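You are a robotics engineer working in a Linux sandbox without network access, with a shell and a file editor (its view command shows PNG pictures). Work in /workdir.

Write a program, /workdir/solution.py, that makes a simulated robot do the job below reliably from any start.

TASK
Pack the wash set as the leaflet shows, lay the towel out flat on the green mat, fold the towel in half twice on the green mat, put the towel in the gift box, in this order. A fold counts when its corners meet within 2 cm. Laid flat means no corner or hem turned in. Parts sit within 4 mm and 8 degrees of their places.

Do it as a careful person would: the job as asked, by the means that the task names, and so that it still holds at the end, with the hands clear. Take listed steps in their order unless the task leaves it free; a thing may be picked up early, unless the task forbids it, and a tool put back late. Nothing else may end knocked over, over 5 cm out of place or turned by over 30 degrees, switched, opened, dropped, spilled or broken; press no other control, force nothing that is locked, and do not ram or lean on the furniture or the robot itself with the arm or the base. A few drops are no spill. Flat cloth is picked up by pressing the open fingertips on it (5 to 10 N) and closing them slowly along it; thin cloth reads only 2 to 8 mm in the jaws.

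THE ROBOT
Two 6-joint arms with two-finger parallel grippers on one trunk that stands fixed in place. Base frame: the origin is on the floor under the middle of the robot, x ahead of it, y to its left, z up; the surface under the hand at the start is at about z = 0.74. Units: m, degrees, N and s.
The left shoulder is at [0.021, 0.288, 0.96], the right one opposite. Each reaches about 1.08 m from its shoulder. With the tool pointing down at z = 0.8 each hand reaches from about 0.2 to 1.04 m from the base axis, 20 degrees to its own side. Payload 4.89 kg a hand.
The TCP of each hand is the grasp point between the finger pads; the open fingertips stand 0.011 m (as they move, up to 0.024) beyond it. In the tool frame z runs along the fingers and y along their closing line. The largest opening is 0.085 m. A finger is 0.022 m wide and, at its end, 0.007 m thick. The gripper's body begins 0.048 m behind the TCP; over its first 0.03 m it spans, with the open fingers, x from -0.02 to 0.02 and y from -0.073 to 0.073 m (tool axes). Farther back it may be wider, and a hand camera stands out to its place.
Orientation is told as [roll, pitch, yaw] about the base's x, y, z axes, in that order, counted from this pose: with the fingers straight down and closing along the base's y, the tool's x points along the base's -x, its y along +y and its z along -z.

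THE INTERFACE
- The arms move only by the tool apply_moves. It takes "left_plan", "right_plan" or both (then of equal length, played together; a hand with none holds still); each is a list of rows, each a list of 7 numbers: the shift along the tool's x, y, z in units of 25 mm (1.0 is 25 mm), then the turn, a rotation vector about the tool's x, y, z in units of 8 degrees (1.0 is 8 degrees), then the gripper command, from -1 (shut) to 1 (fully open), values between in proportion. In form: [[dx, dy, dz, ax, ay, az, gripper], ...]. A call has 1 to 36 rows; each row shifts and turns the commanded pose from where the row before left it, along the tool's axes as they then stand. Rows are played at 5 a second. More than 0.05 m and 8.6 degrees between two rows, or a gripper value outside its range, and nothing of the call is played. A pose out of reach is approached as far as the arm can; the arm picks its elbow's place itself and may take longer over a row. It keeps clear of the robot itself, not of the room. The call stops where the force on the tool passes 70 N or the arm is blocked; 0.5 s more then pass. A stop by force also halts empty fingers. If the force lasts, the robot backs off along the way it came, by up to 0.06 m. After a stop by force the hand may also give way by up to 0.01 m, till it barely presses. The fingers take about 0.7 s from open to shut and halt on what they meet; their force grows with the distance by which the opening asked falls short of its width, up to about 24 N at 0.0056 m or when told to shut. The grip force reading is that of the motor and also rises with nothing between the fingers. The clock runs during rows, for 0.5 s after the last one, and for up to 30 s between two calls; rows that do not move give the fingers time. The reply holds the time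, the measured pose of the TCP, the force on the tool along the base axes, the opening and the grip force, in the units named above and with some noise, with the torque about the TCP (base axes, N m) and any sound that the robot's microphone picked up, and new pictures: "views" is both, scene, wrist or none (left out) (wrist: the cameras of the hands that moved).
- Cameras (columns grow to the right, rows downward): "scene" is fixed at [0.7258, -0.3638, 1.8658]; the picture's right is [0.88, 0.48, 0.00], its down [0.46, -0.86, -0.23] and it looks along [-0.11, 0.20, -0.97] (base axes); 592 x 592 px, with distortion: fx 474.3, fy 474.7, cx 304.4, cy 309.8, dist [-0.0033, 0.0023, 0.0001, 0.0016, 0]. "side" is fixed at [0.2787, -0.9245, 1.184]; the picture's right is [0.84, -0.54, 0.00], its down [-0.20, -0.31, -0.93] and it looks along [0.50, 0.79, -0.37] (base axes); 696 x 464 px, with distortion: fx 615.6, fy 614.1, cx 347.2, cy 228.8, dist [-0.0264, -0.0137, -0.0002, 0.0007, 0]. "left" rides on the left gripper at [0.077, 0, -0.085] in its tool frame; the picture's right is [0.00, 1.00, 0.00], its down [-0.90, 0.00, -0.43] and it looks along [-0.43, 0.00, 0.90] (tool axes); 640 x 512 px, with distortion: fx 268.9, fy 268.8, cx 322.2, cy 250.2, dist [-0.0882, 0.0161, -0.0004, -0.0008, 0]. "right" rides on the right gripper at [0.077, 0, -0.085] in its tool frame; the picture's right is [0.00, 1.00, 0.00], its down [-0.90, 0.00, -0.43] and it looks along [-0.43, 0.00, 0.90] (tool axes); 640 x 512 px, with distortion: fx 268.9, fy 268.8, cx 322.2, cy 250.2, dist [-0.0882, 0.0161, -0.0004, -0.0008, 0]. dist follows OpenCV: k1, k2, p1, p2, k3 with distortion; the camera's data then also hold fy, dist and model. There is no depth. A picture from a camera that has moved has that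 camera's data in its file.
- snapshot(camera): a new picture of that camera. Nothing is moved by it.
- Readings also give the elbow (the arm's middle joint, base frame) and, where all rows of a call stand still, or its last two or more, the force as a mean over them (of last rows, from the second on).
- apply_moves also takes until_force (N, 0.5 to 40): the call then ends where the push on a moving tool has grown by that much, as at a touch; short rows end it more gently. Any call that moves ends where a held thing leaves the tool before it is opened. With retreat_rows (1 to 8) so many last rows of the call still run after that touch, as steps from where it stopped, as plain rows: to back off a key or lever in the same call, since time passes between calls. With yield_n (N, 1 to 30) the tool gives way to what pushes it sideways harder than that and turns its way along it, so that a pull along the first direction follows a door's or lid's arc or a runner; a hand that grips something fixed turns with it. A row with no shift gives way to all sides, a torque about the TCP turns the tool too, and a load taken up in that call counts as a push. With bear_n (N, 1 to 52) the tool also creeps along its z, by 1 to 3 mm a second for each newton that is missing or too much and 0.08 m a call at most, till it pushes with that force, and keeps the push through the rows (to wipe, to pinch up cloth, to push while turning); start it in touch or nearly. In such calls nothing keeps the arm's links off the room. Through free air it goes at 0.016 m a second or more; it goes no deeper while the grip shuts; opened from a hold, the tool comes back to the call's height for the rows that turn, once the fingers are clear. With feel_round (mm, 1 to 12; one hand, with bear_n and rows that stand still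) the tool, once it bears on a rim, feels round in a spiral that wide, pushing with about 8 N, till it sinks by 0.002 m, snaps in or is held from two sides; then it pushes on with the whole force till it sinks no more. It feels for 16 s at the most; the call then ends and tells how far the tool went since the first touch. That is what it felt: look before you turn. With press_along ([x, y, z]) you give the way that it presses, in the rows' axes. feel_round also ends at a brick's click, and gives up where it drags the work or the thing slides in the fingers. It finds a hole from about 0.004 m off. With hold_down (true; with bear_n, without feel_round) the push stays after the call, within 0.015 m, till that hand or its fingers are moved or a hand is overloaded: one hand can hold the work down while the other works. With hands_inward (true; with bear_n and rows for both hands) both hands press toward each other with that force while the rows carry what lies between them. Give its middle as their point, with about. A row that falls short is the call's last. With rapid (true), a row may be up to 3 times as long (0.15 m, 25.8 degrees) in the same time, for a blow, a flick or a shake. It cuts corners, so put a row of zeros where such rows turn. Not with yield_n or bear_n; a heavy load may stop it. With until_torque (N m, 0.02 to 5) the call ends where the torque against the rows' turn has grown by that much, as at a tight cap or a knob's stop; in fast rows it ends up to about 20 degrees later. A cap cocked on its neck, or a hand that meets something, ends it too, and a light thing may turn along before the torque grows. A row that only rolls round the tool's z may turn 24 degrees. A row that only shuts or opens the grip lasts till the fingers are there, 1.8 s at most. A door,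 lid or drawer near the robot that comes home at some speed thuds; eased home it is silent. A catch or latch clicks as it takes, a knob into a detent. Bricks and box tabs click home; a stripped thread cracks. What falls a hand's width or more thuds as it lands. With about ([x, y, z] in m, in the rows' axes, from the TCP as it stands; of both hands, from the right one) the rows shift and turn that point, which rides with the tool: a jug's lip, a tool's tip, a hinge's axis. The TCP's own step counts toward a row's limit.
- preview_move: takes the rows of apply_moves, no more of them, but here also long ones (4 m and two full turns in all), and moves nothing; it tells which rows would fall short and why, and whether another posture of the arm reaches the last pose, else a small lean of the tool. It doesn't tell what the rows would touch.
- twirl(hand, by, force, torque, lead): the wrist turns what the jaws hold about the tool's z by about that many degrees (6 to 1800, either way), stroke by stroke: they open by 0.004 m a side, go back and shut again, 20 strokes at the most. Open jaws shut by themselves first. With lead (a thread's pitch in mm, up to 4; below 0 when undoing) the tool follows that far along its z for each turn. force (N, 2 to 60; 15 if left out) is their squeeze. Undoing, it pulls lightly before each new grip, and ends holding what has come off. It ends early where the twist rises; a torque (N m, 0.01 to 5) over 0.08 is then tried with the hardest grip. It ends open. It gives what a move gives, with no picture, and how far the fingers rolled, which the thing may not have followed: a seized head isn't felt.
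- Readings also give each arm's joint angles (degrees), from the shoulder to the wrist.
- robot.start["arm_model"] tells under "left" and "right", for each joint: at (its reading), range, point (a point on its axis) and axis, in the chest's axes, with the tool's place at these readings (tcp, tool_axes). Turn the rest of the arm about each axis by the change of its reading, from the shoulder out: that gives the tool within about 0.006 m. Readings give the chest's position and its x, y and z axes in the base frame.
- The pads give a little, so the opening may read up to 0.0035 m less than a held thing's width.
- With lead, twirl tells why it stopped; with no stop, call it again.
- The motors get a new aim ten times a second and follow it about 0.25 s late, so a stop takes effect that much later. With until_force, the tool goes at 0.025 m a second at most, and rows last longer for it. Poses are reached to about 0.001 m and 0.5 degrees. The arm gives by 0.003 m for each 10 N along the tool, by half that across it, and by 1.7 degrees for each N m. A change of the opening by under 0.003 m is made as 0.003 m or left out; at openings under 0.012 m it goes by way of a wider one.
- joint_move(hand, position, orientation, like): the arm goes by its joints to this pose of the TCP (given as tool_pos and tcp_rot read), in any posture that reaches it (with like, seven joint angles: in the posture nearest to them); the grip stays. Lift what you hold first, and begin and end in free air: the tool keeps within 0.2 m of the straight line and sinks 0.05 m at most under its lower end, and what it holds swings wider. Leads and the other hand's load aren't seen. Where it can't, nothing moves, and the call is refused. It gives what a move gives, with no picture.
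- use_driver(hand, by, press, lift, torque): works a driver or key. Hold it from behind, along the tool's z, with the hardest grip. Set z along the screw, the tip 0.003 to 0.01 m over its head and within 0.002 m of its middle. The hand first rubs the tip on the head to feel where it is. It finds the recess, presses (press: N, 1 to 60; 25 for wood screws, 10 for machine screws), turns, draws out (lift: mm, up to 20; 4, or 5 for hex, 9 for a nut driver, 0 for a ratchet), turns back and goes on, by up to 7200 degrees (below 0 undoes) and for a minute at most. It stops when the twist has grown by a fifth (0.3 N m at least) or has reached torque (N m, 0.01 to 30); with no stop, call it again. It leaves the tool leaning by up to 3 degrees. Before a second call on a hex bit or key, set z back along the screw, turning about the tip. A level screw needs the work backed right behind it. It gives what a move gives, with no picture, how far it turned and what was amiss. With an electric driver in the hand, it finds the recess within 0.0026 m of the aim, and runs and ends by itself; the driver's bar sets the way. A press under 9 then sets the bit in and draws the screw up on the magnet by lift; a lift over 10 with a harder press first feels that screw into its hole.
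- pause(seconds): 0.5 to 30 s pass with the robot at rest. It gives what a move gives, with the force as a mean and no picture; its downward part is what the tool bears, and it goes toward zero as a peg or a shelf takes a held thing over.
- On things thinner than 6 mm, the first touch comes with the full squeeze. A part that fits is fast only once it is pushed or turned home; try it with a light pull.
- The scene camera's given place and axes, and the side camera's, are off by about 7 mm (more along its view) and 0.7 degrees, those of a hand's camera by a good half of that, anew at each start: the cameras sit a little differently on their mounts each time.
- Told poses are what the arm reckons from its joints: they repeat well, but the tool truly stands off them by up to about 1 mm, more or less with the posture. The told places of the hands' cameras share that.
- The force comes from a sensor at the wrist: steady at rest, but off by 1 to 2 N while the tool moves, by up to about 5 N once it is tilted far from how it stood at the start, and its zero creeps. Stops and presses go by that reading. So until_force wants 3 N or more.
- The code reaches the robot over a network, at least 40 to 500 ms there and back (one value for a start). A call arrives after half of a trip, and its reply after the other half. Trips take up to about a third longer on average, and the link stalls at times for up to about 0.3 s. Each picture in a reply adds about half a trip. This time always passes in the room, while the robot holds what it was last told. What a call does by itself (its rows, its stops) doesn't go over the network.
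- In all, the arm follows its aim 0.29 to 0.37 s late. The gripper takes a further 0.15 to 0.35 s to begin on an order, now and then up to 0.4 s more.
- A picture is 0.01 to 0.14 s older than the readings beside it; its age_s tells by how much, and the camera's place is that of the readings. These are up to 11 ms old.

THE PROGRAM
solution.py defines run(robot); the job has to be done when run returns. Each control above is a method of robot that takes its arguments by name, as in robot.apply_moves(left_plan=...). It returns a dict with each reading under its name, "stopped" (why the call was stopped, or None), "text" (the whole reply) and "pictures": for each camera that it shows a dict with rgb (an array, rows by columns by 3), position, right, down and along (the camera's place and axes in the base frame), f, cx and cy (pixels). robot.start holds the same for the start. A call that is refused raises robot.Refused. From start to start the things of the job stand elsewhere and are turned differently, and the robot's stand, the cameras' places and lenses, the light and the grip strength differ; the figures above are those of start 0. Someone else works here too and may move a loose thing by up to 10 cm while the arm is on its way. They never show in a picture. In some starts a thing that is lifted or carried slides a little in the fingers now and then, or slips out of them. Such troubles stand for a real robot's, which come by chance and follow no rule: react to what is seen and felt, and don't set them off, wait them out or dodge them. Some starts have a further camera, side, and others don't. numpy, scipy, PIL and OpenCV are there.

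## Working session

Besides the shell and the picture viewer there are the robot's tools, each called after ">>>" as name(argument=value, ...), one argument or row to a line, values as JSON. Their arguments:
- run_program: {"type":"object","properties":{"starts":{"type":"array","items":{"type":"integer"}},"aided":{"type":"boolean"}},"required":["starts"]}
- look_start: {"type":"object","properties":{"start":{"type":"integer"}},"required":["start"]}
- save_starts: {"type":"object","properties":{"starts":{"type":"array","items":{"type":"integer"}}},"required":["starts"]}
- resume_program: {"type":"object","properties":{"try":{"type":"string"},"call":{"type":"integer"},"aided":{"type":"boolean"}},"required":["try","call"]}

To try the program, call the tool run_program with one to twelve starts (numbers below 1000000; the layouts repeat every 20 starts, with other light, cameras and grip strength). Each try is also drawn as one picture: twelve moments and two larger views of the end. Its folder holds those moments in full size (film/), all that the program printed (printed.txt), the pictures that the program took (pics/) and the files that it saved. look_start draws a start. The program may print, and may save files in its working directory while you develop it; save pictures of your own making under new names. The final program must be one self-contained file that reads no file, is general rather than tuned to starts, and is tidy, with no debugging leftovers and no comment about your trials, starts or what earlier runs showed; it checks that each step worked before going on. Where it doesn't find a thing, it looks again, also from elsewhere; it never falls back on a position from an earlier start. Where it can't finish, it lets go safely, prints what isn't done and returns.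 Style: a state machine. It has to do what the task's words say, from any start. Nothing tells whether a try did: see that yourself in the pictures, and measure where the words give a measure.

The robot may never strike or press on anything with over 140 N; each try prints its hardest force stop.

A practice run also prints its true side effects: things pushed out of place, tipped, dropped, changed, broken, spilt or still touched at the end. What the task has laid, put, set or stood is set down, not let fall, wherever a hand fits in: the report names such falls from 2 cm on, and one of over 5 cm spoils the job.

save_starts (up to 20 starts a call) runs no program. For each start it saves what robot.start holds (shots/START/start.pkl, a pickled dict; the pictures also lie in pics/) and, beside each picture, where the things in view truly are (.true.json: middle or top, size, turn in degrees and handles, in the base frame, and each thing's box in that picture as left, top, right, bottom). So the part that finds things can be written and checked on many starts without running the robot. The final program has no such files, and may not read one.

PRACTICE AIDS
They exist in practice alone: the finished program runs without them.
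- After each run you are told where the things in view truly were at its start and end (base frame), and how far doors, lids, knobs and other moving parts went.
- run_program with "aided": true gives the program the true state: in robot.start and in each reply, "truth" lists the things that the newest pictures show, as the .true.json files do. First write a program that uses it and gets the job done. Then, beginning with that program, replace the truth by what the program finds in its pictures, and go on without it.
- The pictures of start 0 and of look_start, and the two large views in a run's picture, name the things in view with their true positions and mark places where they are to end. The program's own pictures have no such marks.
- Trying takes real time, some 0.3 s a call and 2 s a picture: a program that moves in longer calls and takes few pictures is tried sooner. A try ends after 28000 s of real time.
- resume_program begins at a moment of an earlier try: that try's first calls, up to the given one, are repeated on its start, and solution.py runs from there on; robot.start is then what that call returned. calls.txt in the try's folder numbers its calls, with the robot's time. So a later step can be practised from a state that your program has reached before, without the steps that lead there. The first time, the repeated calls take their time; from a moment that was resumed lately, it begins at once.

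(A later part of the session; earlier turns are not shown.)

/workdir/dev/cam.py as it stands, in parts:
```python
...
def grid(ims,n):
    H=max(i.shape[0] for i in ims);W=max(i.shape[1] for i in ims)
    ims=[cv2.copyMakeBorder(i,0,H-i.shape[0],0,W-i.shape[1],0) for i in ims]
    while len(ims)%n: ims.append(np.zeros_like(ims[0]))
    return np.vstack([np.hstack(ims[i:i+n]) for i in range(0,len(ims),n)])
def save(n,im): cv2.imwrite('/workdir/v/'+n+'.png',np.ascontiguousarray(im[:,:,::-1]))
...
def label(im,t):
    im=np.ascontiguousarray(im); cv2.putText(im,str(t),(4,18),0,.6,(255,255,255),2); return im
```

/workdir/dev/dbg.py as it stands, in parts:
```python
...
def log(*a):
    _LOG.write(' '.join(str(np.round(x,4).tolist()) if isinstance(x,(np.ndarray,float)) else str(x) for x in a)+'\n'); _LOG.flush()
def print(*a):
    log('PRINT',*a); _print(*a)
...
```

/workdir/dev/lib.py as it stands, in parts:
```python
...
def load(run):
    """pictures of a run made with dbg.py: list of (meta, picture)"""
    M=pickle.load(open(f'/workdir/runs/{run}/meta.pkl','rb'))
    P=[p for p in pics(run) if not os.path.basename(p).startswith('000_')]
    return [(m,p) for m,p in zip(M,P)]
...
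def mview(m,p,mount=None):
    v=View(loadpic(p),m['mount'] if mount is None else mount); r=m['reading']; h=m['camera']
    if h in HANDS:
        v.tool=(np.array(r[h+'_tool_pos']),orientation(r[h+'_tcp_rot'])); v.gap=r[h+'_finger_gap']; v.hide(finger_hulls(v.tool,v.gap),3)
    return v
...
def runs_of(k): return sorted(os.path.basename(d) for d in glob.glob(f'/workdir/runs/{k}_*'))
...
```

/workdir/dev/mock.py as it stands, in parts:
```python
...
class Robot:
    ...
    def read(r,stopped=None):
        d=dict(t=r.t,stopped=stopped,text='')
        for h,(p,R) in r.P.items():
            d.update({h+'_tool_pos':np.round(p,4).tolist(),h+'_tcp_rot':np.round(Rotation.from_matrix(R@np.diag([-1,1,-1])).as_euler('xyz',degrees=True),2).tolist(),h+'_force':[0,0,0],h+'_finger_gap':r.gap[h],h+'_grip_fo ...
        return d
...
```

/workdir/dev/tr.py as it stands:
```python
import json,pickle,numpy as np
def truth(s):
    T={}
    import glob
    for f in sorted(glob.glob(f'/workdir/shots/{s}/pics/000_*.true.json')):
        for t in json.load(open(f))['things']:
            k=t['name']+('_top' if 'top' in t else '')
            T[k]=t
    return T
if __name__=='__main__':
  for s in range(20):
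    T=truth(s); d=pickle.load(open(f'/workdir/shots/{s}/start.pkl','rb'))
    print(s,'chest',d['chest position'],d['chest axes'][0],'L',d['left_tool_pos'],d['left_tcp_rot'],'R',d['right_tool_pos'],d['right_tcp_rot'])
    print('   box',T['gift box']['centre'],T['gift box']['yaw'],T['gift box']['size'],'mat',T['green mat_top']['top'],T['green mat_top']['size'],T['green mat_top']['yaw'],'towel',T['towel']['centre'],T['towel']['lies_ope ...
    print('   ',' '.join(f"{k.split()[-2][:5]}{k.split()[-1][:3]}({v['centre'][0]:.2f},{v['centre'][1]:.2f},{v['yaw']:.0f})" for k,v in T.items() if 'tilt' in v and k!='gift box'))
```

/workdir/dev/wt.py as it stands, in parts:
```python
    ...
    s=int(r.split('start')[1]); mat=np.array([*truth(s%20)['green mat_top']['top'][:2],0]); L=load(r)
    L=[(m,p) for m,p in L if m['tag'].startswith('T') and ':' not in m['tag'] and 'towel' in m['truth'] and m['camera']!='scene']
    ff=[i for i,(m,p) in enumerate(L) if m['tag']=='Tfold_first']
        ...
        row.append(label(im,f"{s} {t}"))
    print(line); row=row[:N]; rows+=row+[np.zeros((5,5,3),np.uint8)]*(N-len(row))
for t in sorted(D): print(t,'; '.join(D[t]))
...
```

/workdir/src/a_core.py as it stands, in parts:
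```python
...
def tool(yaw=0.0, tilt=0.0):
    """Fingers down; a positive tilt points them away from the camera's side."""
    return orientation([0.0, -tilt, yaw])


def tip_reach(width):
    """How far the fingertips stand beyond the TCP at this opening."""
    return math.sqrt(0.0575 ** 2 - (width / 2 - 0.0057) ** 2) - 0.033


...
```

>>> run_program(
  starts=[1,2,3,8,14,15,22,58,6,17,9,12],
  aided=true,
)

```text
start 1: the program ran to its end; ended at 450 s after 218 calls; force stops 0; side effects: none; picture: runs/015_start1/film.png
truly, at the start (base frame, m): tooth mug middle [0.572, -0.392, 0.785], turned -103.0 degrees; shampoo bottle middle [0.54, -0.22, 0.786], turned 53.0 degrees; shower gel bottle middle [0.577, -0.323, 0.786], turned 8.0 degrees; toothpaste tube middle [0.601, -0.193, 0.793], turned -7.0 degrees; travel toothbrush middle [0.633, -0.353, 0.797], turned -88.0 degrees; guest soap middle [0.609, -0.511, 0.773], turned 16.0 degrees; floss pack middle [0.622, -0.27, 0.769], turned -4.0 degrees; towel middle [0.742, 0.375, 0.758], its own corners [[0.744, 0.464, 0.744], [0.793, 0.35, 0.742], [0.681, 0.243, 0.745], [0.665, 0.439, 0.744]], 37% lying open; green mat top [0.72, 0.105, 0.742], turned -90.0 degrees; gift box top [0.775, -0.218, 0.744], turned -90.0 degrees; gift box middle [0.775, -0.28, 0.76], turned -90.0 degrees
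truly, at the end (base frame, m): tooth mug middle [0.843, -0.359, 0.789], turned -143.0 degrees; shampoo bottle middle [0.843, -0.422, 0.79], turned 53.0 degrees; shower gel bottle middle [0.768, -0.424, 0.79], turned 8.0 degrees; toothpaste tube middle [0.767, -0.341, 0.797], turned -89.0 degrees; travel toothbrush middle [0.767, -0.382, 0.801], turned -90.0 degrees; guest soap middle [0.7, -0.356, 0.777], turned 90.0 degrees; floss pack middle [0.701, -0.418, 0.773], turned -90.0 degrees; towel middle [0.776, -0.227, 0.757], its own corners [[0.843, -0.293, 0.764], [0.837, -0.306, 0.747], [0.828, -0.317, 0.752], [0.835, -0.303, 0.758]], 26% lying open; green mat top [0.72, 0.105, 0.742], turned -90.0 degrees; gift box top [0.775, -0.218, 0.744], turned -90.0 degrees
spread*2

start 2: the program ran to its end; ended at 523 s after 180 calls; force stops 0; side effects: none; picture: runs/015_start2/film.png
truly, at the start (base frame, m): tooth mug middle [0.671, -0.368, 0.785], turned 72.0 degrees; shampoo bottle middle [0.669, -0.066, 0.786], turned -80.0 degrees; shower gel bottle middle [0.66, -0.228, 0.786], turned -23.0 degrees; toothpaste tube middle [0.719, -0.14, 0.793], turned 104.0 degrees; travel toothbrush middle [0.694, -0.276, 0.797], turned -84.0 degrees; guest soap middle [0.649, -0.148, 0.773], turned -60.0 degrees; floss pack middle [0.722, -0.214, 0.769], turned -32.0 degrees; towel middle [0.803, 0.422, 0.759], its own corners [[0.814, 0.511, 0.744], [0.844, 0.391, 0.742], [0.729, 0.309, 0.745], [0.732, 0.508, 0.743]], 37% lying open; green mat top [0.82, 0.155, 0.742], turned -90.0 degrees; gift box top [0.875, -0.168, 0.744], turned -90.0 degrees; gift box middle [0.875, -0.23, 0.76], turned -90.0 degrees
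truly, at the end (base frame, m): tooth mug middle [0.944, -0.308, 0.789], turned 33.0 degrees; shampoo bottle middle [0.942, -0.372, 0.79], turned -81.0 degrees; shower gel bottle middle [0.713, -0.249, 0.756], turned 70.0 degrees; toothpaste tube middle [0.867, -0.29, 0.797], turned 90.0 degrees; travel toothbrush middle [0.868, -0.332, 0.801], turned -90.0 degrees; guest soap middle [0.649, -0.148, 0.773], turned -60.0 degrees; floss pack middle [0.722, -0.214, 0.769], turned -32.0 degrees; towel middle [0.803, 0.422, 0.759], its own corners [[0.814, 0.511, 0.744], [0.844, 0.391, 0.742], [0.729, 0.309, 0.745], [0.732, 0.508, 0.743]], 37% lying open; green mat top [0.82, 0.155, 0.742], turned -90.0 degrees; gift box top [0.875, -0.168, 0.744], turned -90.0 degrees
Stopped: could not find the wash set. Not done: pack the shower gel, pack the floss, pack the soap, lay the towel flat, fold the towel twice, put the towel in the gift box.
survey*15 choose_item*18 approach*6 take*6 carry*6 lost*2 insert*4 set_down*4 check_seat*4

start 3: the program ran to its end; ended at 441 s after 212 calls; force stops 0; side effects: none; picture: runs/015_start3/film.png
truly, at the start (base frame, m): tooth mug middle [0.508, -0.223, 0.785], turned 44.0 degrees; shampoo bottle middle [0.55, -0.039, 0.786], turned -28.0 degrees; shower gel bottle middle [0.571, -0.312, 0.786], turned -108.0 degrees; toothpaste tube middle [0.513, -0.37, 0.793], turned -112.0 degrees; travel toothbrush middle [0.506, -0.127, 0.797], turned -116.0 degrees; guest soap middle [0.721, -0.423, 0.773], turned 87.0 degrees; floss pack middle [0.547, -0.119, 0.769], turned -96.0 degrees; towel middle [0.605, 0.449, 0.758], its own corners [[0.61, 0.538, 0.744], [0.655, 0.422, 0.743], [0.535, 0.32, 0.745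], [0.532, 0.512, 0.743]], 37% lying open; green mat top [0.67, 0.205, 0.742], turned -90.0 degrees; gift box top [0.725, -0.118, 0.744], turned -90.0 degrees; gift box middle [0.725, -0.18, 0.76], turned -90.0 degrees
truly, at the end (base frame, m): tooth mug middle [0.793, -0.258, 0.789], turned 4.0 degrees; shampoo bottle middle [0.794, -0.322, 0.79], turned -28.0 degrees; shower gel bottle middle [0.718, -0.324, 0.79], turned -108.0 degrees; toothpaste tube middle [0.717, -0.241, 0.797], turned 90.0 degrees; travel toothbrush middle [0.716, -0.282, 0.801], turned -90.0 degrees; guest soap middle [0.65, -0.256, 0.777], turned 90.0 degrees; floss pack middle [0.651, -0.319, 0.773], turned -90.0 degrees; towel middle [0.727, -0.127, 0.757], its own corners [[0.799, -0.188, 0.762], [0.806, -0.191, 0.747], [0.792, -0.208, 0.751], [0.788, -0.203, 0.757]], 27% lying open; green mat top [0.67, 0.205, 0.742], turned -90.0 degrees; gift box top [0.725, -0.118, 0.744], turned -90.0 degrees
spread*2

start 8: the program ran to its end; ended at 497 s after 241 calls; force stops 0; side effects: none; picture: runs/015_start8/film.png
truly, at the start (base frame, m): tooth mug middle [0.761, -0.538, 0.785], turned 99.0 degrees; shampoo bottle middle [0.741, -0.417, 0.786], turned 61.0 degrees; shower gel bottle middle [0.675, -0.169, 0.786], turned 28.0 degrees; toothpaste tube middle [0.758, -0.309, 0.793], turned -45.0 degrees; travel toothbrush middle [0.738, -0.358, 0.797], turned -80.0 degrees; guest soap middle [0.754, -0.189, 0.773], turned -118.0 degrees; floss pack middle [0.688, -0.269, 0.769], turned -97.0 degrees; towel middle [0.915, 0.367, 0.757], its own corners [[0.931, 0.455, 0.743], [0.957, 0.333, 0.743], [0.829, 0.259, 0.743], [0.856, 0.445, 0.744]], 37%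 lying open; green mat top [0.87, 0.055, 0.742], turned -90.0 degrees; gift box top [0.925, -0.268, 0.744], turned -90.0 degrees; gift box middle [0.925, -0.33, 0.76], turned -90.0 degrees
truly, at the end (base frame, m): tooth mug middle [0.993, -0.408, 0.789], turned 129.0 degrees; shampoo bottle middle [0.993, -0.472, 0.79], turned 21.0 degrees; shower gel bottle middle [0.917, -0.474, 0.79], turned 27.0 degrees; toothpaste tube middle [0.917, -0.391, 0.797], turned -89.0 degrees; travel toothbrush middle [0.918, -0.432, 0.801], turned -90.0 degrees; guest soap middle [0.851, -0.406, 0.777], turned -90.0 degrees; floss pack middle [0.851, -0.468, 0.773], turned -90.0 degrees; towel middle [0.925, -0.263, 0.759], its own corners [[0.99, -0.334, 0.758], [0.983, -0.343, 0.748], [0.977, -0.333, 0.747], [0.992, -0.322, 0.768]], 24% lying open; green mat top [0.87, 0.055, 0.742], turned -90.0 degrees; gift box top [0.925, -0.268, 0.744], turned -90.0 degrees
survey*2 choose_item*9 approach*8 drag*2

start 14: the program ran to its end; ended at 489 s after 247 calls; force stops 0; side effects: none; picture: runs/015_start14/film.png
truly, at the start (base frame, m): tooth mug middle [0.695, -0.58, 0.785], turned 9.0 degrees; shampoo bottle middle [0.676, -0.471, 0.786], turned 70.0 degrees; shower gel bottle middle [0.656, -0.201, 0.786], turned -176.0 degrees; toothpaste tube middle [0.711, -0.295, 0.793], turned 126.0 degrees; travel toothbrush middle [0.735, -0.412, 0.797], turned -74.0 degrees; guest soap middle [0.688, -0.361, 0.773], turned 112.0 degrees; floss pack middle [0.66, -0.262, 0.769], turned -84.0 degrees; towel middle [0.852, 0.294, 0.758], its own corners [[0.854, 0.385, 0.744], [0.904, 0.27, 0.743], [0.781, 0.162, 0.745], [0.776, 0.355, 0.743]],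 38% lying open; green mat top [0.82, 0.005, 0.742], turned -90.0 degrees; gift box top [0.875, -0.318, 0.744], turned -90.0 degrees
truly, at the end (base frame, m): tooth mug middle [0.943, -0.458, 0.789], turned -31.0 degrees; shampoo bottle middle [0.943, -0.522, 0.79], turned 70.0 degrees; shower gel bottle middle [0.868, -0.524, 0.79], turned -176.0 degrees; toothpaste tube middle [0.867, -0.441, 0.797], turned -89.0 degrees; travel toothbrush middle [0.867, -0.482, 0.801], turned -90.0 degrees; guest soap middle [0.802, -0.456, 0.777], turned 90.0 degrees; floss pack middle [0.801, -0.519, 0.773], turned -90.0 degrees; towel middle [0.877, -0.326, 0.758], its own corners [[0.943, -0.389, 0.758], [0.935, -0.415, 0.751], [0.939, -0.408, 0.747], [0.946, -0.378, 0.765]], 27% lying open; green mat top [0.82, 0.005, 0.742], turned -90.0 degrees; gift box top [0.875, -0.318, 0.744], turned -90.0 degrees
drag*2

start 15: the program ran to its end; ended at 453 s after 200 calls; force stops 0; side effects: none; picture: runs/015_start15/film.png
truly, at the start (base frame, m): tooth mug middle [0.767, -0.582, 0.785], turned -18.0 degrees; shampoo bottle middle [0.766, -0.211, 0.786], turned -46.0 degrees; shower gel bottle middle [0.693, -0.42, 0.786], turned 70.0 degrees; toothpaste tube middle [0.703, -0.264, 0.793], turned -3.0 degrees; travel toothbrush middle [0.76, -0.379, 0.797], turned -88.0 degrees; guest soap middle [0.757, -0.309, 0.773], turned -76.0 degrees; floss pack middle [0.704, -0.185, 0.769], turned -93.0 degrees; towel middle [0.806, 0.359, 0.758], its own corners [[0.779, 0.446, 0.745], [0.858, 0.348, 0.742], [0.777, 0.223, 0.745], [0.713, 0.405, 0.743]], 36% lying open; green mat top [0.87, 0.055, 0.742], turned -90.0 degrees; gift box top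 [0.925, -0.268, 0.744], turned -90.0 degrees
truly, at the end (base frame, m): tooth mug middle [0.993, -0.408, 0.789], turned 12.0 degrees; shampoo bottle middle [0.993, -0.472, 0.79], turned -46.0 degrees; shower gel bottle middle [0.917, -0.474, 0.79], turned 70.0 degrees; toothpaste tube middle [0.917, -0.39, 0.797], turned 90.0 degrees; travel toothbrush middle [0.917, -0.432, 0.801], turned -90.0 degrees; guest soap middle [0.85, -0.406, 0.777], turned -90.0 degrees; floss pack middle [0.85, -0.469, 0.773], turned -90.0 degrees; towel middle [0.927, -0.263, 0.76], its own corners [[0.987, -0.338, 0.766], [0.978, -0.349, 0.751], [0.976, -0.344, 0.747], [0.988, -0.323, 0.775]], 25% lying open; green mat top [0.87, 0.055, 0.742], turned -90.0 degrees; gift box top [0.925, -0.268, 0.744], turned -90.0 degrees

start 22: the program ran to its end; ended at 457 s after 206 calls; force stops 0; side effects: none; picture: runs/015_start22/film.png
truly, at the start (base frame, m): tooth mug middle [0.671, -0.368, 0.785], turned 72.0 degrees; shampoo bottle middle [0.669, -0.066, 0.786], turned -80.0 degrees; shower gel bottle middle [0.66, -0.228, 0.786], turned -23.0 degrees; toothpaste tube middle [0.719, -0.14, 0.793], turned 104.0 degrees; travel toothbrush middle [0.694, -0.276, 0.797], turned -84.0 degrees; guest soap middle [0.649, -0.148, 0.773], turned -60.0 degrees; floss pack middle [0.722, -0.214, 0.769], turned -32.0 degrees; towel middle [0.803, 0.422, 0.759], its own corners [[0.814, 0.511, 0.744], [0.844, 0.391, 0.742], [0.729, 0.309, 0.745], [0.732, 0.508, 0.743]], 37% lying open; green mat top [0.82, 0.155, 0.742], turned -90.0 degrees; gift box top [0.875, -0.168, 0.744], turned -90.0 degrees; gift box middle [0.875, -0.23, 0.76], turned -90.0 degrees
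truly, at the end (base frame, m): tooth mug middle [0.944, -0.307, 0.789], turned 33.0 degrees; shampoo bottle middle [0.944, -0.371, 0.79], turned -80.0 degrees; shower gel bottle middle [0.868, -0.373, 0.79], turned -3.0 degrees; toothpaste tube middle [0.868, -0.29, 0.797], turned 90.0 degrees; travel toothbrush middle [0.867, -0.332, 0.801], turned -90.0 degrees; guest soap middle [0.801, -0.306, 0.777], turned -89.0 degrees; floss pack middle [0.802, -0.369, 0.773], turned -91.0 degrees; towel middle [0.875, -0.173, 0.761], its own corners [[0.942, -0.239, 0.764], [0.935, -0.242, 0.748], [0.933, -0.234, 0.747], [0.943, -0.228, 0.78]], 24% lying open; green mat top [0.82, 0.155, 0.742], turned -90.0 degrees; gift box top [0.875, -0.168, 0.744], turned -90.0 degrees
drag*2

start 58: the program ran to its end; ended at 476 s after 216 calls; force stops 0; side effects: none; picture: runs/015_start58/film.png
truly, at the start (base frame, m): tooth mug middle [0.679, -0.554, 0.785], turned -123.0 degrees; shampoo bottle middle [0.559, -0.169, 0.786], turned -160.0 degrees; shower gel bottle middle [0.602, -0.432, 0.786], turned -50.0 degrees; toothpaste tube middle [0.619, -0.139, 0.793], turned 121.0 degrees; travel toothbrush middle [0.624, -0.329, 0.797], turned -77.0 degrees; guest soap middle [0.574, -0.351, 0.773], turned -49.0 degrees; floss pack middle [0.604, -0.268, 0.769], turned 64.0 degrees; towel middle [0.742, 0.356, 0.758], its own corners [[0.747, 0.446, 0.744], [0.793, 0.331, 0.743], [0.664, 0.226, 0.745], [0.668, 0.423, 0.744]], 38% lying open; green mat top [0.72, 0.105, 0.742], turned -90.0 degrees; gift box top [0.775, -0.218, 0.744], turned -90.0 degrees; gift box middle [0.775, -0.28, 0.76], turned -90.0 degrees
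truly, at the end (base frame, m): tooth mug middle [0.843, -0.359, 0.789], turned -166.0 degrees; shampoo bottle middle [0.843, -0.422, 0.79], turned -153.0 degrees; shower gel bottle middle [0.767, -0.424, 0.79], turned -50.0 degrees; toothpaste tube middle [0.767, -0.342, 0.797], turned 90.0 degrees; travel toothbrush middle [0.768, -0.382, 0.801], turned -90.0 degrees; guest soap middle [0.701, -0.356, 0.777], turned -90.0 degrees; floss pack middle [0.701, -0.419, 0.773], turned 90.0 degrees; towel middle [0.776, -0.228, 0.757], its own corners [[0.832, -0.309, 0.757], [0.821, -0.319, 0.752], [0.839, -0.307, 0.747], [0.842, -0.297, 0.763]], 27% lying open; green mat top [0.72, 0.105, 0.742], turned -90.0 degrees; gift box top [0.775, -0.218, 0.744], turned -90.0 degrees
survey*2 choose_item*9 approach*8 take*8 carry*8

start 6: the program ran to its end; ended at 506 s after 215 calls; force stops 0; side effects: none; picture: runs/015_start6/film.png
truly, at the start (base frame, m): tooth mug middle [0.733, -0.352, 0.785], turned -85.0 degrees; shampoo bottle middle [0.695, -0.163, 0.786], turned 81.0 degrees; shower gel bottle middle [0.674, -0.274, 0.786], turned -60.0 degrees; toothpaste tube middle [0.71, -0.028, 0.793], turned 147.0 degrees; travel toothbrush middle [0.778, -0.254, 0.797], turned -75.0 degrees; guest soap middle [0.717, -0.218, 0.773], turned 161.0 degrees; floss pack middle [0.769, -0.111, 0.769], turned 48.0 degrees; towel middle [0.81, 0.483, 0.758], its own corners [[0.809, 0.573, 0.744], [0.863, 0.461, 0.743], [0.746, 0.35, 0.745], [0.732, 0.545, 0.744]], 37% lying open; green mat top [0.87, 0.205, 0.742], turned -90.0 degrees; gift box top [0.925, -0.118, 0.744], turned -90.0 degrees; gift box middle [0.925, -0.18, 0.76], turned -90.0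 degrees
truly, at the end (base frame, m): tooth mug middle [0.992, -0.259, 0.789], turned -31.0 degrees; shampoo bottle middle [0.992, -0.323, 0.79], turned 121.0 degrees; shower gel bottle middle [0.916, -0.324, 0.79], turned -63.0 degrees; toothpaste tube middle [0.917, -0.24, 0.797], turned 90.0 degrees; travel toothbrush middle [0.917, -0.282, 0.801], turned -90.0 degrees; guest soap middle [0.851, -0.256, 0.777], turned 90.0 degrees; floss pack middle [0.851, -0.319, 0.773], turned 90.0 degrees; towel middle [0.925, -0.127, 0.757], its own corners [[0.98, -0.212, 0.755], [0.965, -0.218, 0.749], [0.984, -0.204, 0.747], [0.981, -0.206, 0.763]], 26% lying open; green mat top [0.87, 0.205, 0.742], turned -90.0 degrees; gift box top [0.925, -0.118, 0.744], turned -90.0 degrees
survey*2 choose_item*9 approach*8 take*8 carry*8

start 17: the program ran to its end; ended at 457 s after 212 calls; force stops 0; side effects: none; picture: runs/015_start17/film.png
truly, at the start (base frame, m): tooth mug middle [0.711, -0.363, 0.785], turned -103.0 degrees; shampoo bottle middle [0.606, -0.044, 0.786], turned 89.0 degrees; shower gel bottle middle [0.65, -0.266, 0.786], turned -64.0 degrees; toothpaste tube middle [0.708, -0.048, 0.793], turned -15.0 degrees; travel toothbrush middle [0.729, -0.119, 0.797], turned -94.0 degrees; guest soap middle [0.645, -0.14, 0.773], turned -131.0 degrees; floss pack middle [0.712, -0.174, 0.769], turned -56.0 degrees; towel middle [0.831, 0.468, 0.757], its own corners [[0.787, 0.55, 0.745], [0.888, 0.472, 0.742], [0.821, 0.318, 0.745], [0.72, 0.495, 0.744]], 39% lying open; green mat top [0.82, 0.205, 0.742], turned -90.0 degrees; gift box top [0.875, -0.118, 0.744], turned -90.0 degrees
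truly, at the end (base frame, m): tooth mug middle [0.943, -0.259, 0.789], turned -143.0 degrees; shampoo bottle middle [0.943, -0.322, 0.79], turned 89.0 degrees; shower gel bottle middle [0.867, -0.324, 0.79], turned -63.0 degrees; toothpaste tube middle [0.866, -0.24, 0.797], turned 90.0 degrees; travel toothbrush middle [0.867, -0.282, 0.801], turned -90.0 degrees; guest soap middle [0.801, -0.256, 0.777], turned -90.0 degrees; floss pack middle [0.8, -0.319, 0.773], turned -90.0 degrees; towel middle [0.876, -0.118, 0.756], its own corners [[0.94, -0.196, 0.757], [0.939, -0.2, 0.75], [0.943, -0.189, 0.747], [0.938, -0.187, 0.763]], 26% lying open; green mat top [0.82, 0.205, 0.742], turned -90.0 degrees; gift box top [0.875, -0.118, 0.744], turned -90.0 degrees
draw_near*2 lay_packet*2

start 9: the program ran to its end; ended at 420 s after 204 calls; force stops 0; side effects: none; picture: runs/015_start9/film.png
truly, at the start (base frame, m): tooth mug middle [0.651, -0.5, 0.785], turned -124.0 degrees; shampoo bottle middle [0.614, -0.181, 0.786], turned -1.0 degrees; shower gel bottle middle [0.65, -0.424, 0.786], turned 74.0 degrees; toothpaste tube middle [0.636, -0.259, 0.793], turned 7.0 degrees; travel toothbrush middle [0.664, -0.344, 0.797], turned -105.0 degrees; guest soap middle [0.612, -0.316, 0.773], turned -79.0 degrees; floss pack middle [0.563, -0.175, 0.769], turned 88.0 degrees; towel middle [0.742, 0.357, 0.757], its own corners [[0.73, 0.445, 0.744], [0.798, 0.341, 0.743], [0.687, 0.219, 0.745], [0.655, 0.413, 0.743]], 37% lying open; green mat top [0.77, 0.055, 0.742], turned -90.0 degrees; gift box top [0.825, -0.268, 0.744], turned -90.0 degrees; gift box middle [0.825, -0.33, 0.76], turned -90.0 degrees; leaflet middle [1.079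, -0.238, 0.873], turned -97.0 degrees
truly, at the end (base frame, m): tooth mug middle [0.893, -0.408, 0.789], turned -165.0 degrees; shampoo bottle middle [0.893, -0.473, 0.79], turned -7.0 degrees; shower gel bottle middle [0.817, -0.474, 0.79], turned 74.0 degrees; toothpaste tube middle [0.817, -0.391, 0.797], turned -90.0 degrees; travel toothbrush middle [0.817, -0.432, 0.801], turned -90.0 degrees; guest soap middle [0.751, -0.406, 0.777], turned -90.0 degrees; floss pack middle [0.752, -0.469, 0.773], turned 90.0 degrees; towel middle [0.826, -0.273, 0.76], its own corners [[0.887, -0.344, 0.76], [0.88, -0.358, 0.752], [0.877, -0.362, 0.747], [0.89, -0.326, 0.768]], 25% lying open; green mat top [0.77, 0.055, 0.742], turned -90.0 degrees; gift box top [0.825, -0.268, 0.744], turned -90.0 degrees

start 12: the program ran to its end; ended at 495 s after 213 calls; force stops 0; side effects: none; picture: runs/015_start12/film.png
truly, at the start (base frame, m): tooth mug middle [0.515, -0.485, 0.785], turned 53.0 degrees; shampoo bottle middle [0.541, -0.285, 0.786], turned 13.0 degrees; shower gel bottle middle [0.53, -0.218, 0.786], turned -157.0 degrees; toothpaste tube middle [0.645, -0.541, 0.793], turned -22.0 degrees; travel toothbrush middle [0.561, -0.347, 0.797], turned -106.0 degrees; guest soap middle [0.539, -0.415, 0.773], turned 179.0 degrees; floss pack middle [0.51, -0.347, 0.769], turned -149.0 degrees; towel middle [0.652, 0.308, 0.758], its own corners [[0.646, 0.398, 0.744], [0.705, 0.29, 0.742], [0.589, 0.168, 0.745], [0.57, 0.365, 0.744]], 37% lying open; green mat top [0.67, 0.055, 0.742], turned -90.0 degrees; gift box top [0.725, -0.268, 0.744], turned -90.0 degrees; gift box middle [0.725, -0.33, 0.76], turned -90.0 degrees
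truly, at the end (base frame, m): tooth mug middle [0.793, -0.409, 0.789], turned 12.0 degrees; shampoo bottle middle [0.794, -0.472, 0.79], turned 44.0 degrees; shower gel bottle middle [0.718, -0.475, 0.79], turned -157.0 degrees; toothpaste tube middle [0.718, -0.391, 0.797], turned -90.0 degrees; travel toothbrush middle [0.717, -0.432, 0.801], turned -90.0 degrees; guest soap middle [0.651, -0.406, 0.777], turned 90.0 degrees; floss pack middle [0.651, -0.47, 0.773], turned -90.0 degrees; towel middle [0.729, -0.255, 0.761], its own corners [[0.792, -0.33, 0.757], [0.788, -0.328, 0.752], [0.794, -0.328, 0.747], [0.801, -0.312, 0.762]], 25% lying open; green mat top [0.67, 0.055, 0.742], turned -90.0 degrees; gift box top [0.725, -0.268, 0.744], turned -90.0 degrees
```

```bash
cd /workdir; python3 - <<'EOF'
p='/workdir/dev/wt.py'; s=open(p).read()
s=s.replace("""    L=[(m,p) for m,p in L if m['tag'].startswith('T') and ':' not in m['tag'] and 'towel' in m['truth'] and m['camera']!='scene']""",
"""    L=[(m,p) for m,p in L if m['tag'].startswith('T') and ':' not in m['tag'] and 'towel' in m['truth'] and m['camera']!='scene' and m['reading'][m['camera']+'_tool_pos'][2]>.94 and m['tag']!='Tlay_packet']
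    par=[l for l in open(f'/workdir/runs/{r}/log.txt') if l.startswith('PARAM')]; par=' '.join('%s=%s'%kv for kv in eval(par[0][6:]).items() if kv[0] in sys.argv[3:]) if par else ''""")
s=s.replace("print(line);","print(line,par);")
open(p,'w').write(s)
EOF
cd dev; python3 wt.py 015 5 arc2 w2 off4 rel; cd ..; grep -h "left the tool" runs/015*/log.txt | wc -l; for r in runs/015*; do grep -H "left the tool" $r/log.txt | cut -c1-140; done
```

```text
 1 |first R -3,-6 L 0,-9 |_near R -3,-5 L -2,-7 |second -3,-6 -5,-9 -1,1 max 11 |packet -9,-11 -2,3 6,13 max 28 off4=0.02 arc2=0.06 w2=0.055 rel=0.772
2 no fold
 3 |first R -7,-5 L -5,-7 |_near R -7,-4 L -7,-6 |second -6,-5 -15,-10 -6,1 max 18 |packet -14,-17 -18,-12 -7,3 max 22 off4=0.008 arc2=0.068 w2=0.055 rel=0.772
 6 |first R -9,-6 L 1,-9 |_near R -9,-6 L 1,-8 |second -9,-6 4,-4 2,4 max 15 |packet -19,-14 -4,-8 -3,-2 max 24 off4=0.02 arc2=0.068 w2=0.055 rel=0.772
 8 |first R 6,0 L 5,-9 |_near R 5,-1 L 5,-9 |second 5,-1 7,-1 3,8 max 10 |packet 6,-10 13,-1 15,11 max 23 off4=0.008 arc2=0.06 w2=0.055 rel=0.76
 9 |first R -2,-2 L 0,-9 |_near R -3,-2 L 0,-9 |second -2,-1 -2,-5 -4,10 max 15 |packet 3,4 10,18 13,36 max 38 off4=0.008 arc2=0.068 w2=0.055 rel=0.76
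12 |first R -5,-4 L 1,-9 |_near R -5,-4 L 0,-10 |second -5,-4 -4,-7 2,14 max 22 |packet -6,0 -2,-2 7,16 max 21 off4=0.008 arc2=0.06 w2=0.055 rel=0.76
14 |first R 2,-1 L 5,-7 |_near R 2,-1 L 3,-7 |second 2,-1 3,10 2,16 max 17 |packet -4,-7 4,19 7,30 max 39 off4=0.008 arc2=0.06 w2=0.045 rel=0.772
15 |first R -2,-4 L 7,-7 |_near R -2,-4 L 7,-7 |second -2,-3 -5,-9 -9,6 max 16 |packet 2,-5 11,6 12,21 max 28 off4=0.008 arc2=0.068 w2=0.055 rel=0.76
17 |first R 3,-6 L 12,-12 |_near R 4,-5 L 15,-6 |_near R 2,-7 L 11,-10 |second 1,-6 1,-12 -7,-6 max 12 |packet -4,-11 -3,-7 -5,2 max 13 off4=0.008 arc2=0.06 w2=0.055 rel=0.772
22 |first R -1,-5 L 5,-8 |_near R -2,-5 L 4,-7 |second -1,-5 3,3 -4,9 max 14 |packet 2,-8 9,-5 10,6 max 16 off4=0.008 arc2=0.06 w2=0.045 rel=0.772
58 |first R -6,2 L -2,-8 |_near R -5,2 L -3,-8 |second -6,3 -2,0 1,10 max 10 |packet -18,-12 -7,-2 3,10 max 30 off4=0.02 arc2=0.06 w2=0.045 rel=0.772
12
runs/015_start1/log.txt:  [drag] t=293.8/543 l p=[0.697, 0.0061, 0.7809] r=[0.4, 0.1, -30.5] F=[0.8, -0.6, -0.6] gap=0.0008 gf=0.1 stopped i
runs/015_start12/log.txt:  [pinch] t=471.5/875 r p=[0.6085, -0.0515, 0.7746] r=[9.0, -0.2, 0.6] F=[0.6, -0.6, 3.2] gap=0.0352 gf=1.1 stopped
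runs/015_start14/log.txt:  [drag] t=336.8/563 l p=[0.8067, 0.1291, 0.786] r=[-0.4, -1.0, -15.6] F=[-0.4, 0.5, -0.2] gap=0.0 gf=22.0 stopped 
runs/015_start14/log.txt:  [pinch] t=465.3/852 r p=[0.753, -0.0985, 0.765] r=[8.1, 0.2, -3.9] F=[0.3, -1.1, 2.0] gap=0.0777 gf=0.7 stopped i
runs/015_start15/log.txt:  [drag] t=314.7/539 l p=[0.8207, -0.072, 0.7701] r=[0.4, -2.1, -34.6] F=[0.3, 0.0, 0.1] gap=0.0 gf=28.1 stopped in
runs/015_start2/log.txt:  [carry] t=70.0/242 r p=[0.6671, -0.0652, 0.9365] r=[0.1, 0.0, 0.3] F=[0.4, 0.2, -0.3] gap=0.0209 gf=0.0 stopped in
runs/015_start2/log.txt:  [carry] t=187.4/414 r p=[0.6589, -0.2284, 0.9217] r=[-0.1, 0.2, -10.0] F=[0.5, 0.4, -0.1] gap=0.0223 gf=0.0 stoppe
runs/015_start22/log.txt:  [drag] t=294.9/535 l p=[0.7615, 0.2831, 0.7855] r=[0.0, 0.4, -17.2] F=[-0.3, 0.0, -0.1] gap=0.0 gf=33.8 stopped i
runs/015_start58/log.txt:  [carry] t=64.0/216 r p=[0.5592, -0.17, 0.9007] r=[0.1, -0.1, -0.1] F=[-0.2, 0.3, -0.6] gap=0.0229 gf=0.1 stopped 
runs/015_start6/log.txt:  [carry] t=135.3/320 r p=[0.673, -0.2746, 0.9014] r=[0.1, 0.3, 0.1] F=[-0.1, 0.0, 0.3] gap=0.0237 gf=0.1 stopped in
runs/015_start8/log.txt:  [drag] t=341.8/606 l p=[0.9171, 0.0958, 0.7872] r=[-3.2, -9.1, -4.2] F=[0.9, 0.0, 0.4] gap=0.0 gf=27.8 stopped in 
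runs/015_start9/log.txt:  [drag] t=290.0/536 l p=[0.7215, -0.0749, 0.772] r=[0.0, 0.1, -35.0] F=[0.1, 0.1, 0.3] gap=0.0 gf=21.1 stopped in r
```

View /workdir/v/a.png

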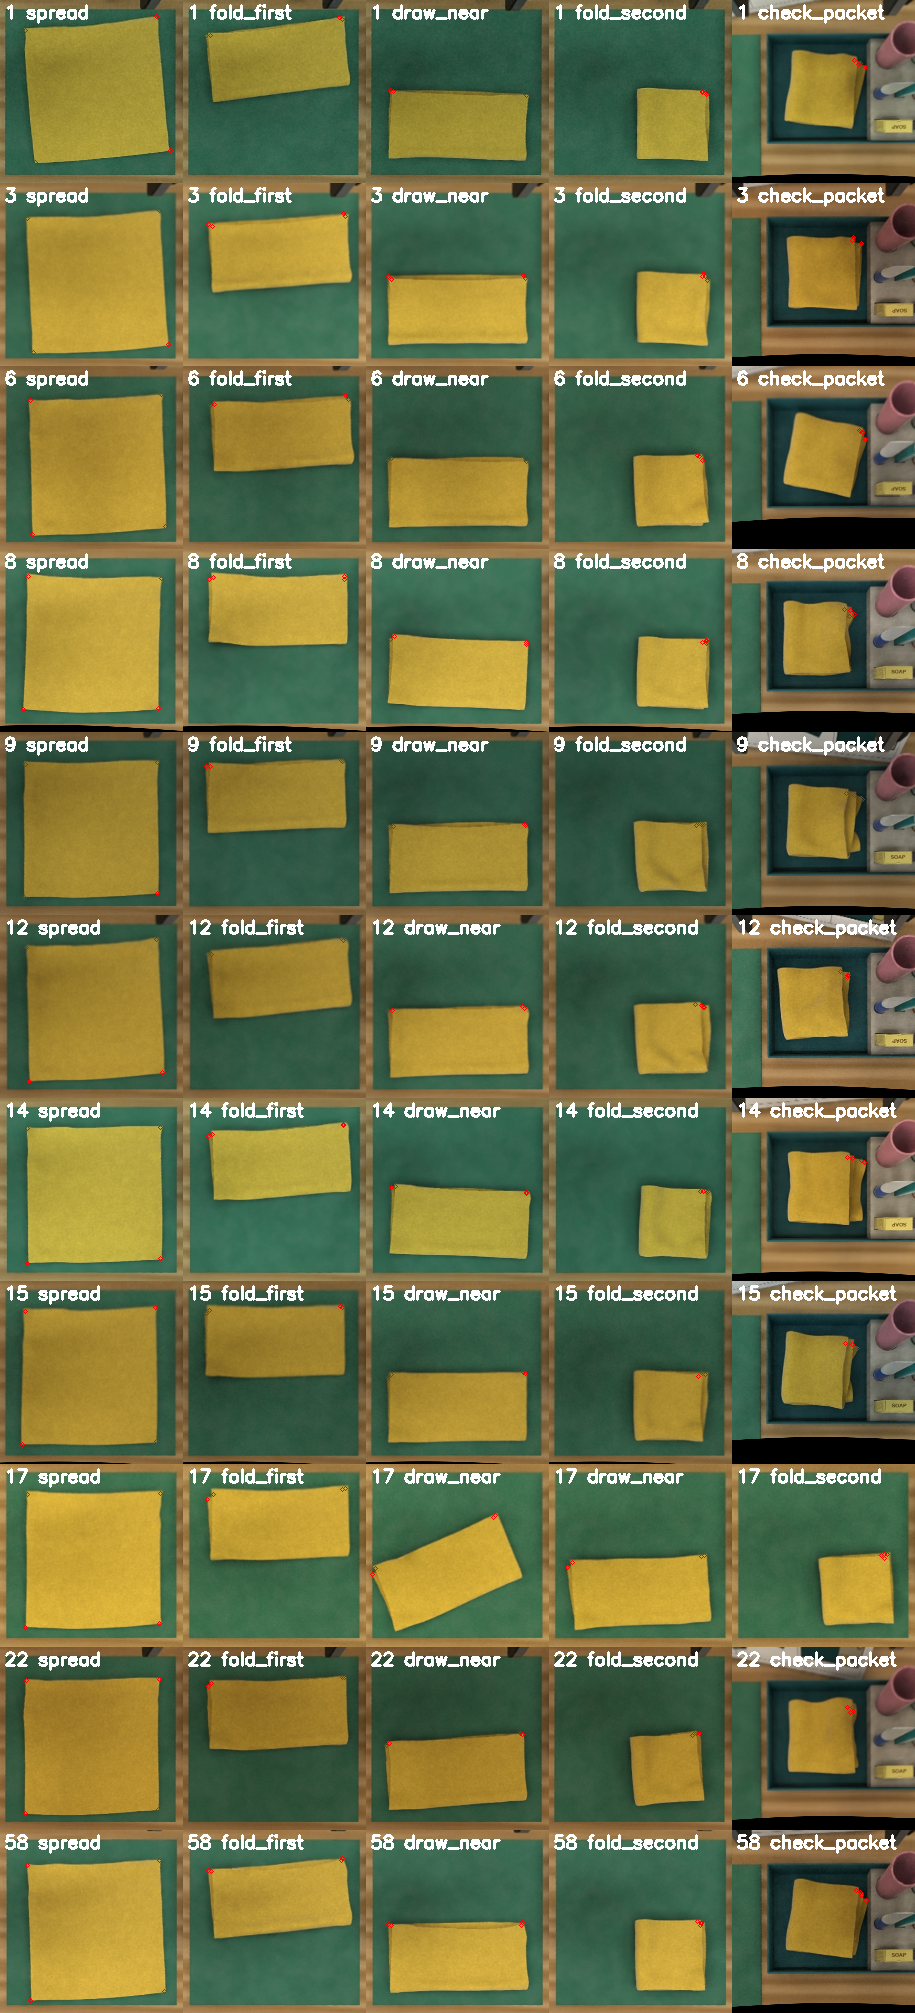

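```bash
cd /workdir; for s in 2 58 6; do echo "== $s"; grep -B6 -A1 "\[carry\].*left the tool" runs/015_start$s/log.txt | cut -c1-260 | grep -v -e plan_grasp -e STATE; done; grep -h "\[take\]" runs/015_start{1,3,9}/log.txt | grep -v "gf=0\.[0-9] " | sed 's/.*F=/F=/' | head -21
```

```text
== 2
  [take] t=60.1/233 r p=[0.667, -0.0652, 0.9001] r=[0.1, 0.1, 0.3] F=[0.3, 0.5, 0.4] gap=0.0432 gf=0.1 
  [take] t=64.8/237 r p=[0.667, -0.0649, 0.8094] r=[0.1, 0.1, 0.3] F=[0.1, 0.1, 0.5] gap=0.0432 gf=0.1 
  [take] t=67.6/240 r p=[0.667, -0.065, 0.8095] r=[0.1, 0.1, 0.3] F=[0.2, 0.3, 0.5] gap=0.0317 gf=31.9 
  [carry] t=70.0/242 r p=[0.6671, -0.0652, 0.9365] r=[0.1, 0.0, 0.3] F=[0.4, 0.2, -0.3] gap=0.0209 gf=0.0 stopped in row 6 (right hand): the held thing left the tool; the commanded pose is now the measured one
--
  [take] t=178.8/407 r p=[0.6589, -0.2285, 0.9003] r=[-0.1, 0.2, -9.9] F=[0.6, -0.4, 0.4] gap=0.0436 gf=0.0 
  [take] t=183.5/410 r p=[0.6584, -0.2285, 0.8092] r=[-0.1, 0.3, -10.0] F=[0.4, 0.3, 0.4] gap=0.0436 gf=0.0 
  [take] t=185.5/412 r p=[0.6584, -0.2285, 0.8095] r=[-0.1, 0.2, -10.0] F=[0.4, 0.3, 0.9] gap=0.0317 gf=26.5 
  [carry] t=187.4/414 r p=[0.6589, -0.2284, 0.9217] r=[-0.1, 0.2, -10.0] F=[0.5, 0.4, -0.1] gap=0.0223 gf=0.0 stopped in row 6 (right hand): the held thing left the tool; the commanded pose is now the measured one
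== 58
  [take] t=56.0/208 r p=[0.5589, -0.1704, 0.8998] r=[0.3, -0.2, -0.1] F=[0.2, 0.0, 0.7] gap=0.0428 gf=0.0 
  [take] t=60.6/212 r p=[0.5593, -0.17, 0.8091] r=[0.3, -0.2, -0.1] F=[0.1, -0.5, 0.2] gap=0.0428 gf=0.0 
  [take] t=62.5/215 r p=[0.5592, -0.17, 0.8091] r=[0.3, -0.2, -0.1] F=[0.1, -0.1, 0.8] gap=0.0319 gf=19.9 
  [carry] t=64.0/216 r p=[0.5592, -0.17, 0.9007] r=[0.1, -0.1, -0.1] F=[-0.2, 0.3, -0.6] gap=0.0229 gf=0.1 stopped in row 5 (right hand): the held thing left the tool; the commanded pose is now the measured one
== 6
  [take] t=126.3/313 r p=[0.673, -0.2746, 0.9004] r=[0.1, 0.0, 0.1] F=[0.1, -0.1, 0.3] gap=0.0428 gf=0.0 
  [take] t=131.1/316 r p=[0.6731, -0.2746, 0.8094] r=[0.1, 0.1, 0.1] F=[-0.1, -0.2, 0.6] gap=0.0428 gf=0.1 
  [take] t=133.7/318 r p=[0.6732, -0.2746, 0.8097] r=[0.2, 0.0, 0.1] F=[-0.4, -0.4, 0.4] gap=0.0316 gf=43.5 
  [carry] t=135.3/320 r p=[0.673, -0.2746, 0.9014] r=[0.1, 0.3, 0.1] F=[-0.1, 0.0, 0.3] gap=0.0237 gf=0.1 stopped in row 5 (right hand): the held thing left the tool; the commanded pose is now the measured one
F=[0.2, 0.1, 0.1] gap=0.032 gf=43.2 
F=[0.0, -0.3, -0.1] gap=0.056 gf=42.5 
F=[0.1, -0.5, 0.3] gap=0.0316 gf=42.8 
F=[-0.1, 0.7, 0.2] gap=0.0088 gf=43.6 
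F=[0.5, -0.2, -0.2] gap=0.016 gf=30.8 
F=[-0.1, -0.1, -0.1] gap=0.0364 gf=42.3 
F=[-1.1, -0.8, 2.8] gap=0.0512 gf=42.8 
F=[0.3, 0.0, 0.3] gap=0.0317 gf=42.2 
F=[0.3, -0.2, 0.2] gap=0.0572 gf=41.8 
F=[0.6, 0.0, -0.2] gap=0.032 gf=42.1 
F=[-0.3, -0.2, 0.7] gap=0.0088 gf=42.8 
F=[0.2, -0.3, 0.0] gap=0.0161 gf=32.9 
F=[-0.4, -0.1, 0.9] gap=0.0364 gf=41.6 
F=[0.1, 0.3, 0.0] gap=0.0507 gf=42.2 
F=[0.0, -0.1, 0.5] gap=0.0318 gf=20.9 
F=[-0.2, 0.1, 0.1] gap=0.057 gf=20.0 
F=[0.0, -0.3, 0.5] gap=0.0318 gf=21.3 
F=[-0.5, 0.0, 0.1] gap=0.0092 gf=25.8 
F=[-0.2, -0.1, 0.5] gap=0.0159 gf=22.7 
F=[-0.6, 0.1, 0.4] gap=0.0363 gf=25.3 
F=[-0.2, 0.2, 1.1] gap=0.0507 gf=22.5 
```

```bash
cd /workdir; cat > dev/t23.py <<'EOF'
from lib import *
rows=[]
for r in sorted(runs_of(sys.argv[1]),key=lambda r:int(r.split('start')[1])):
    L=load(r); H=[(m,p) for m,p in L if m['tag']=='Tlay_packet']
    if not H: continue
    m,p=H[0]; v=mview(m,p); C=np.array(m['truth']['towel']['own_corners']); tip=v.tool[0]+v.tool[1][:,2]*tip_reach(v.gap)
    F=np.array([mm for mm,pp in L if mm['tag']=='Tfold_second'][-1]['truth']['towel']['own_corners']); o=np.argsort(F[:,2])
    print(r,v.gap,np.round((C[o]-tip)*1000).astype(int).tolist())
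    rows.append(label(cv2.resize(v.rgb,(400,320)),r))
save('a',grid(rows,4))
EOF
cd dev; python3 t23.py 015
```

```text
015_start1 0.0152 [[51, -16, 9], [49, -22, 14], [42, -26, 15], [52, -14, 41]]
015_start3 0.0151 [[50, -34, -3], [55, -32, 11], [45, -34, 11], [66, -9, 32]]
015_start6 0.0137 [[40, -20, 23], [32, -21, 20], [39, -24, 33], [26, 9, 79]]
015_start8 0.0184 [[45, -22, 5], [48, -30, 9], [50, -34, 15], [47, -28, 34]]
015_start9 0.0155 [[52, -35, -3], [55, -23, 13], [55, -26, 29], [59, 8, 53]]
015_start12 0.0147 [[60, -36, 0], [40, -38, 2], [40, -43, 19], [65, -18, 41]]
015_start14 0.0167 [[41, -38, -5], [48, -40, 0], [54, -31, 17], [60, -10, 57]]
015_start15 0.0148 [[58, -25, 1], [57, -26, 12], [53, -27, 22], [54, 0, 61]]
015_start17 0.0179 [[51, -25, 8], [53, -28, 14], [53, -33, 17], [45, -25, 34]]
015_start22 0.016 [[58, -17, -2], [55, -22, -2], [59, -24, 13], [50, -22, 30]]
015_start58 0.0149 [[43, -28, 10], [44, -22, 20], [47, -21, 27], [48, 22, 64]]
```

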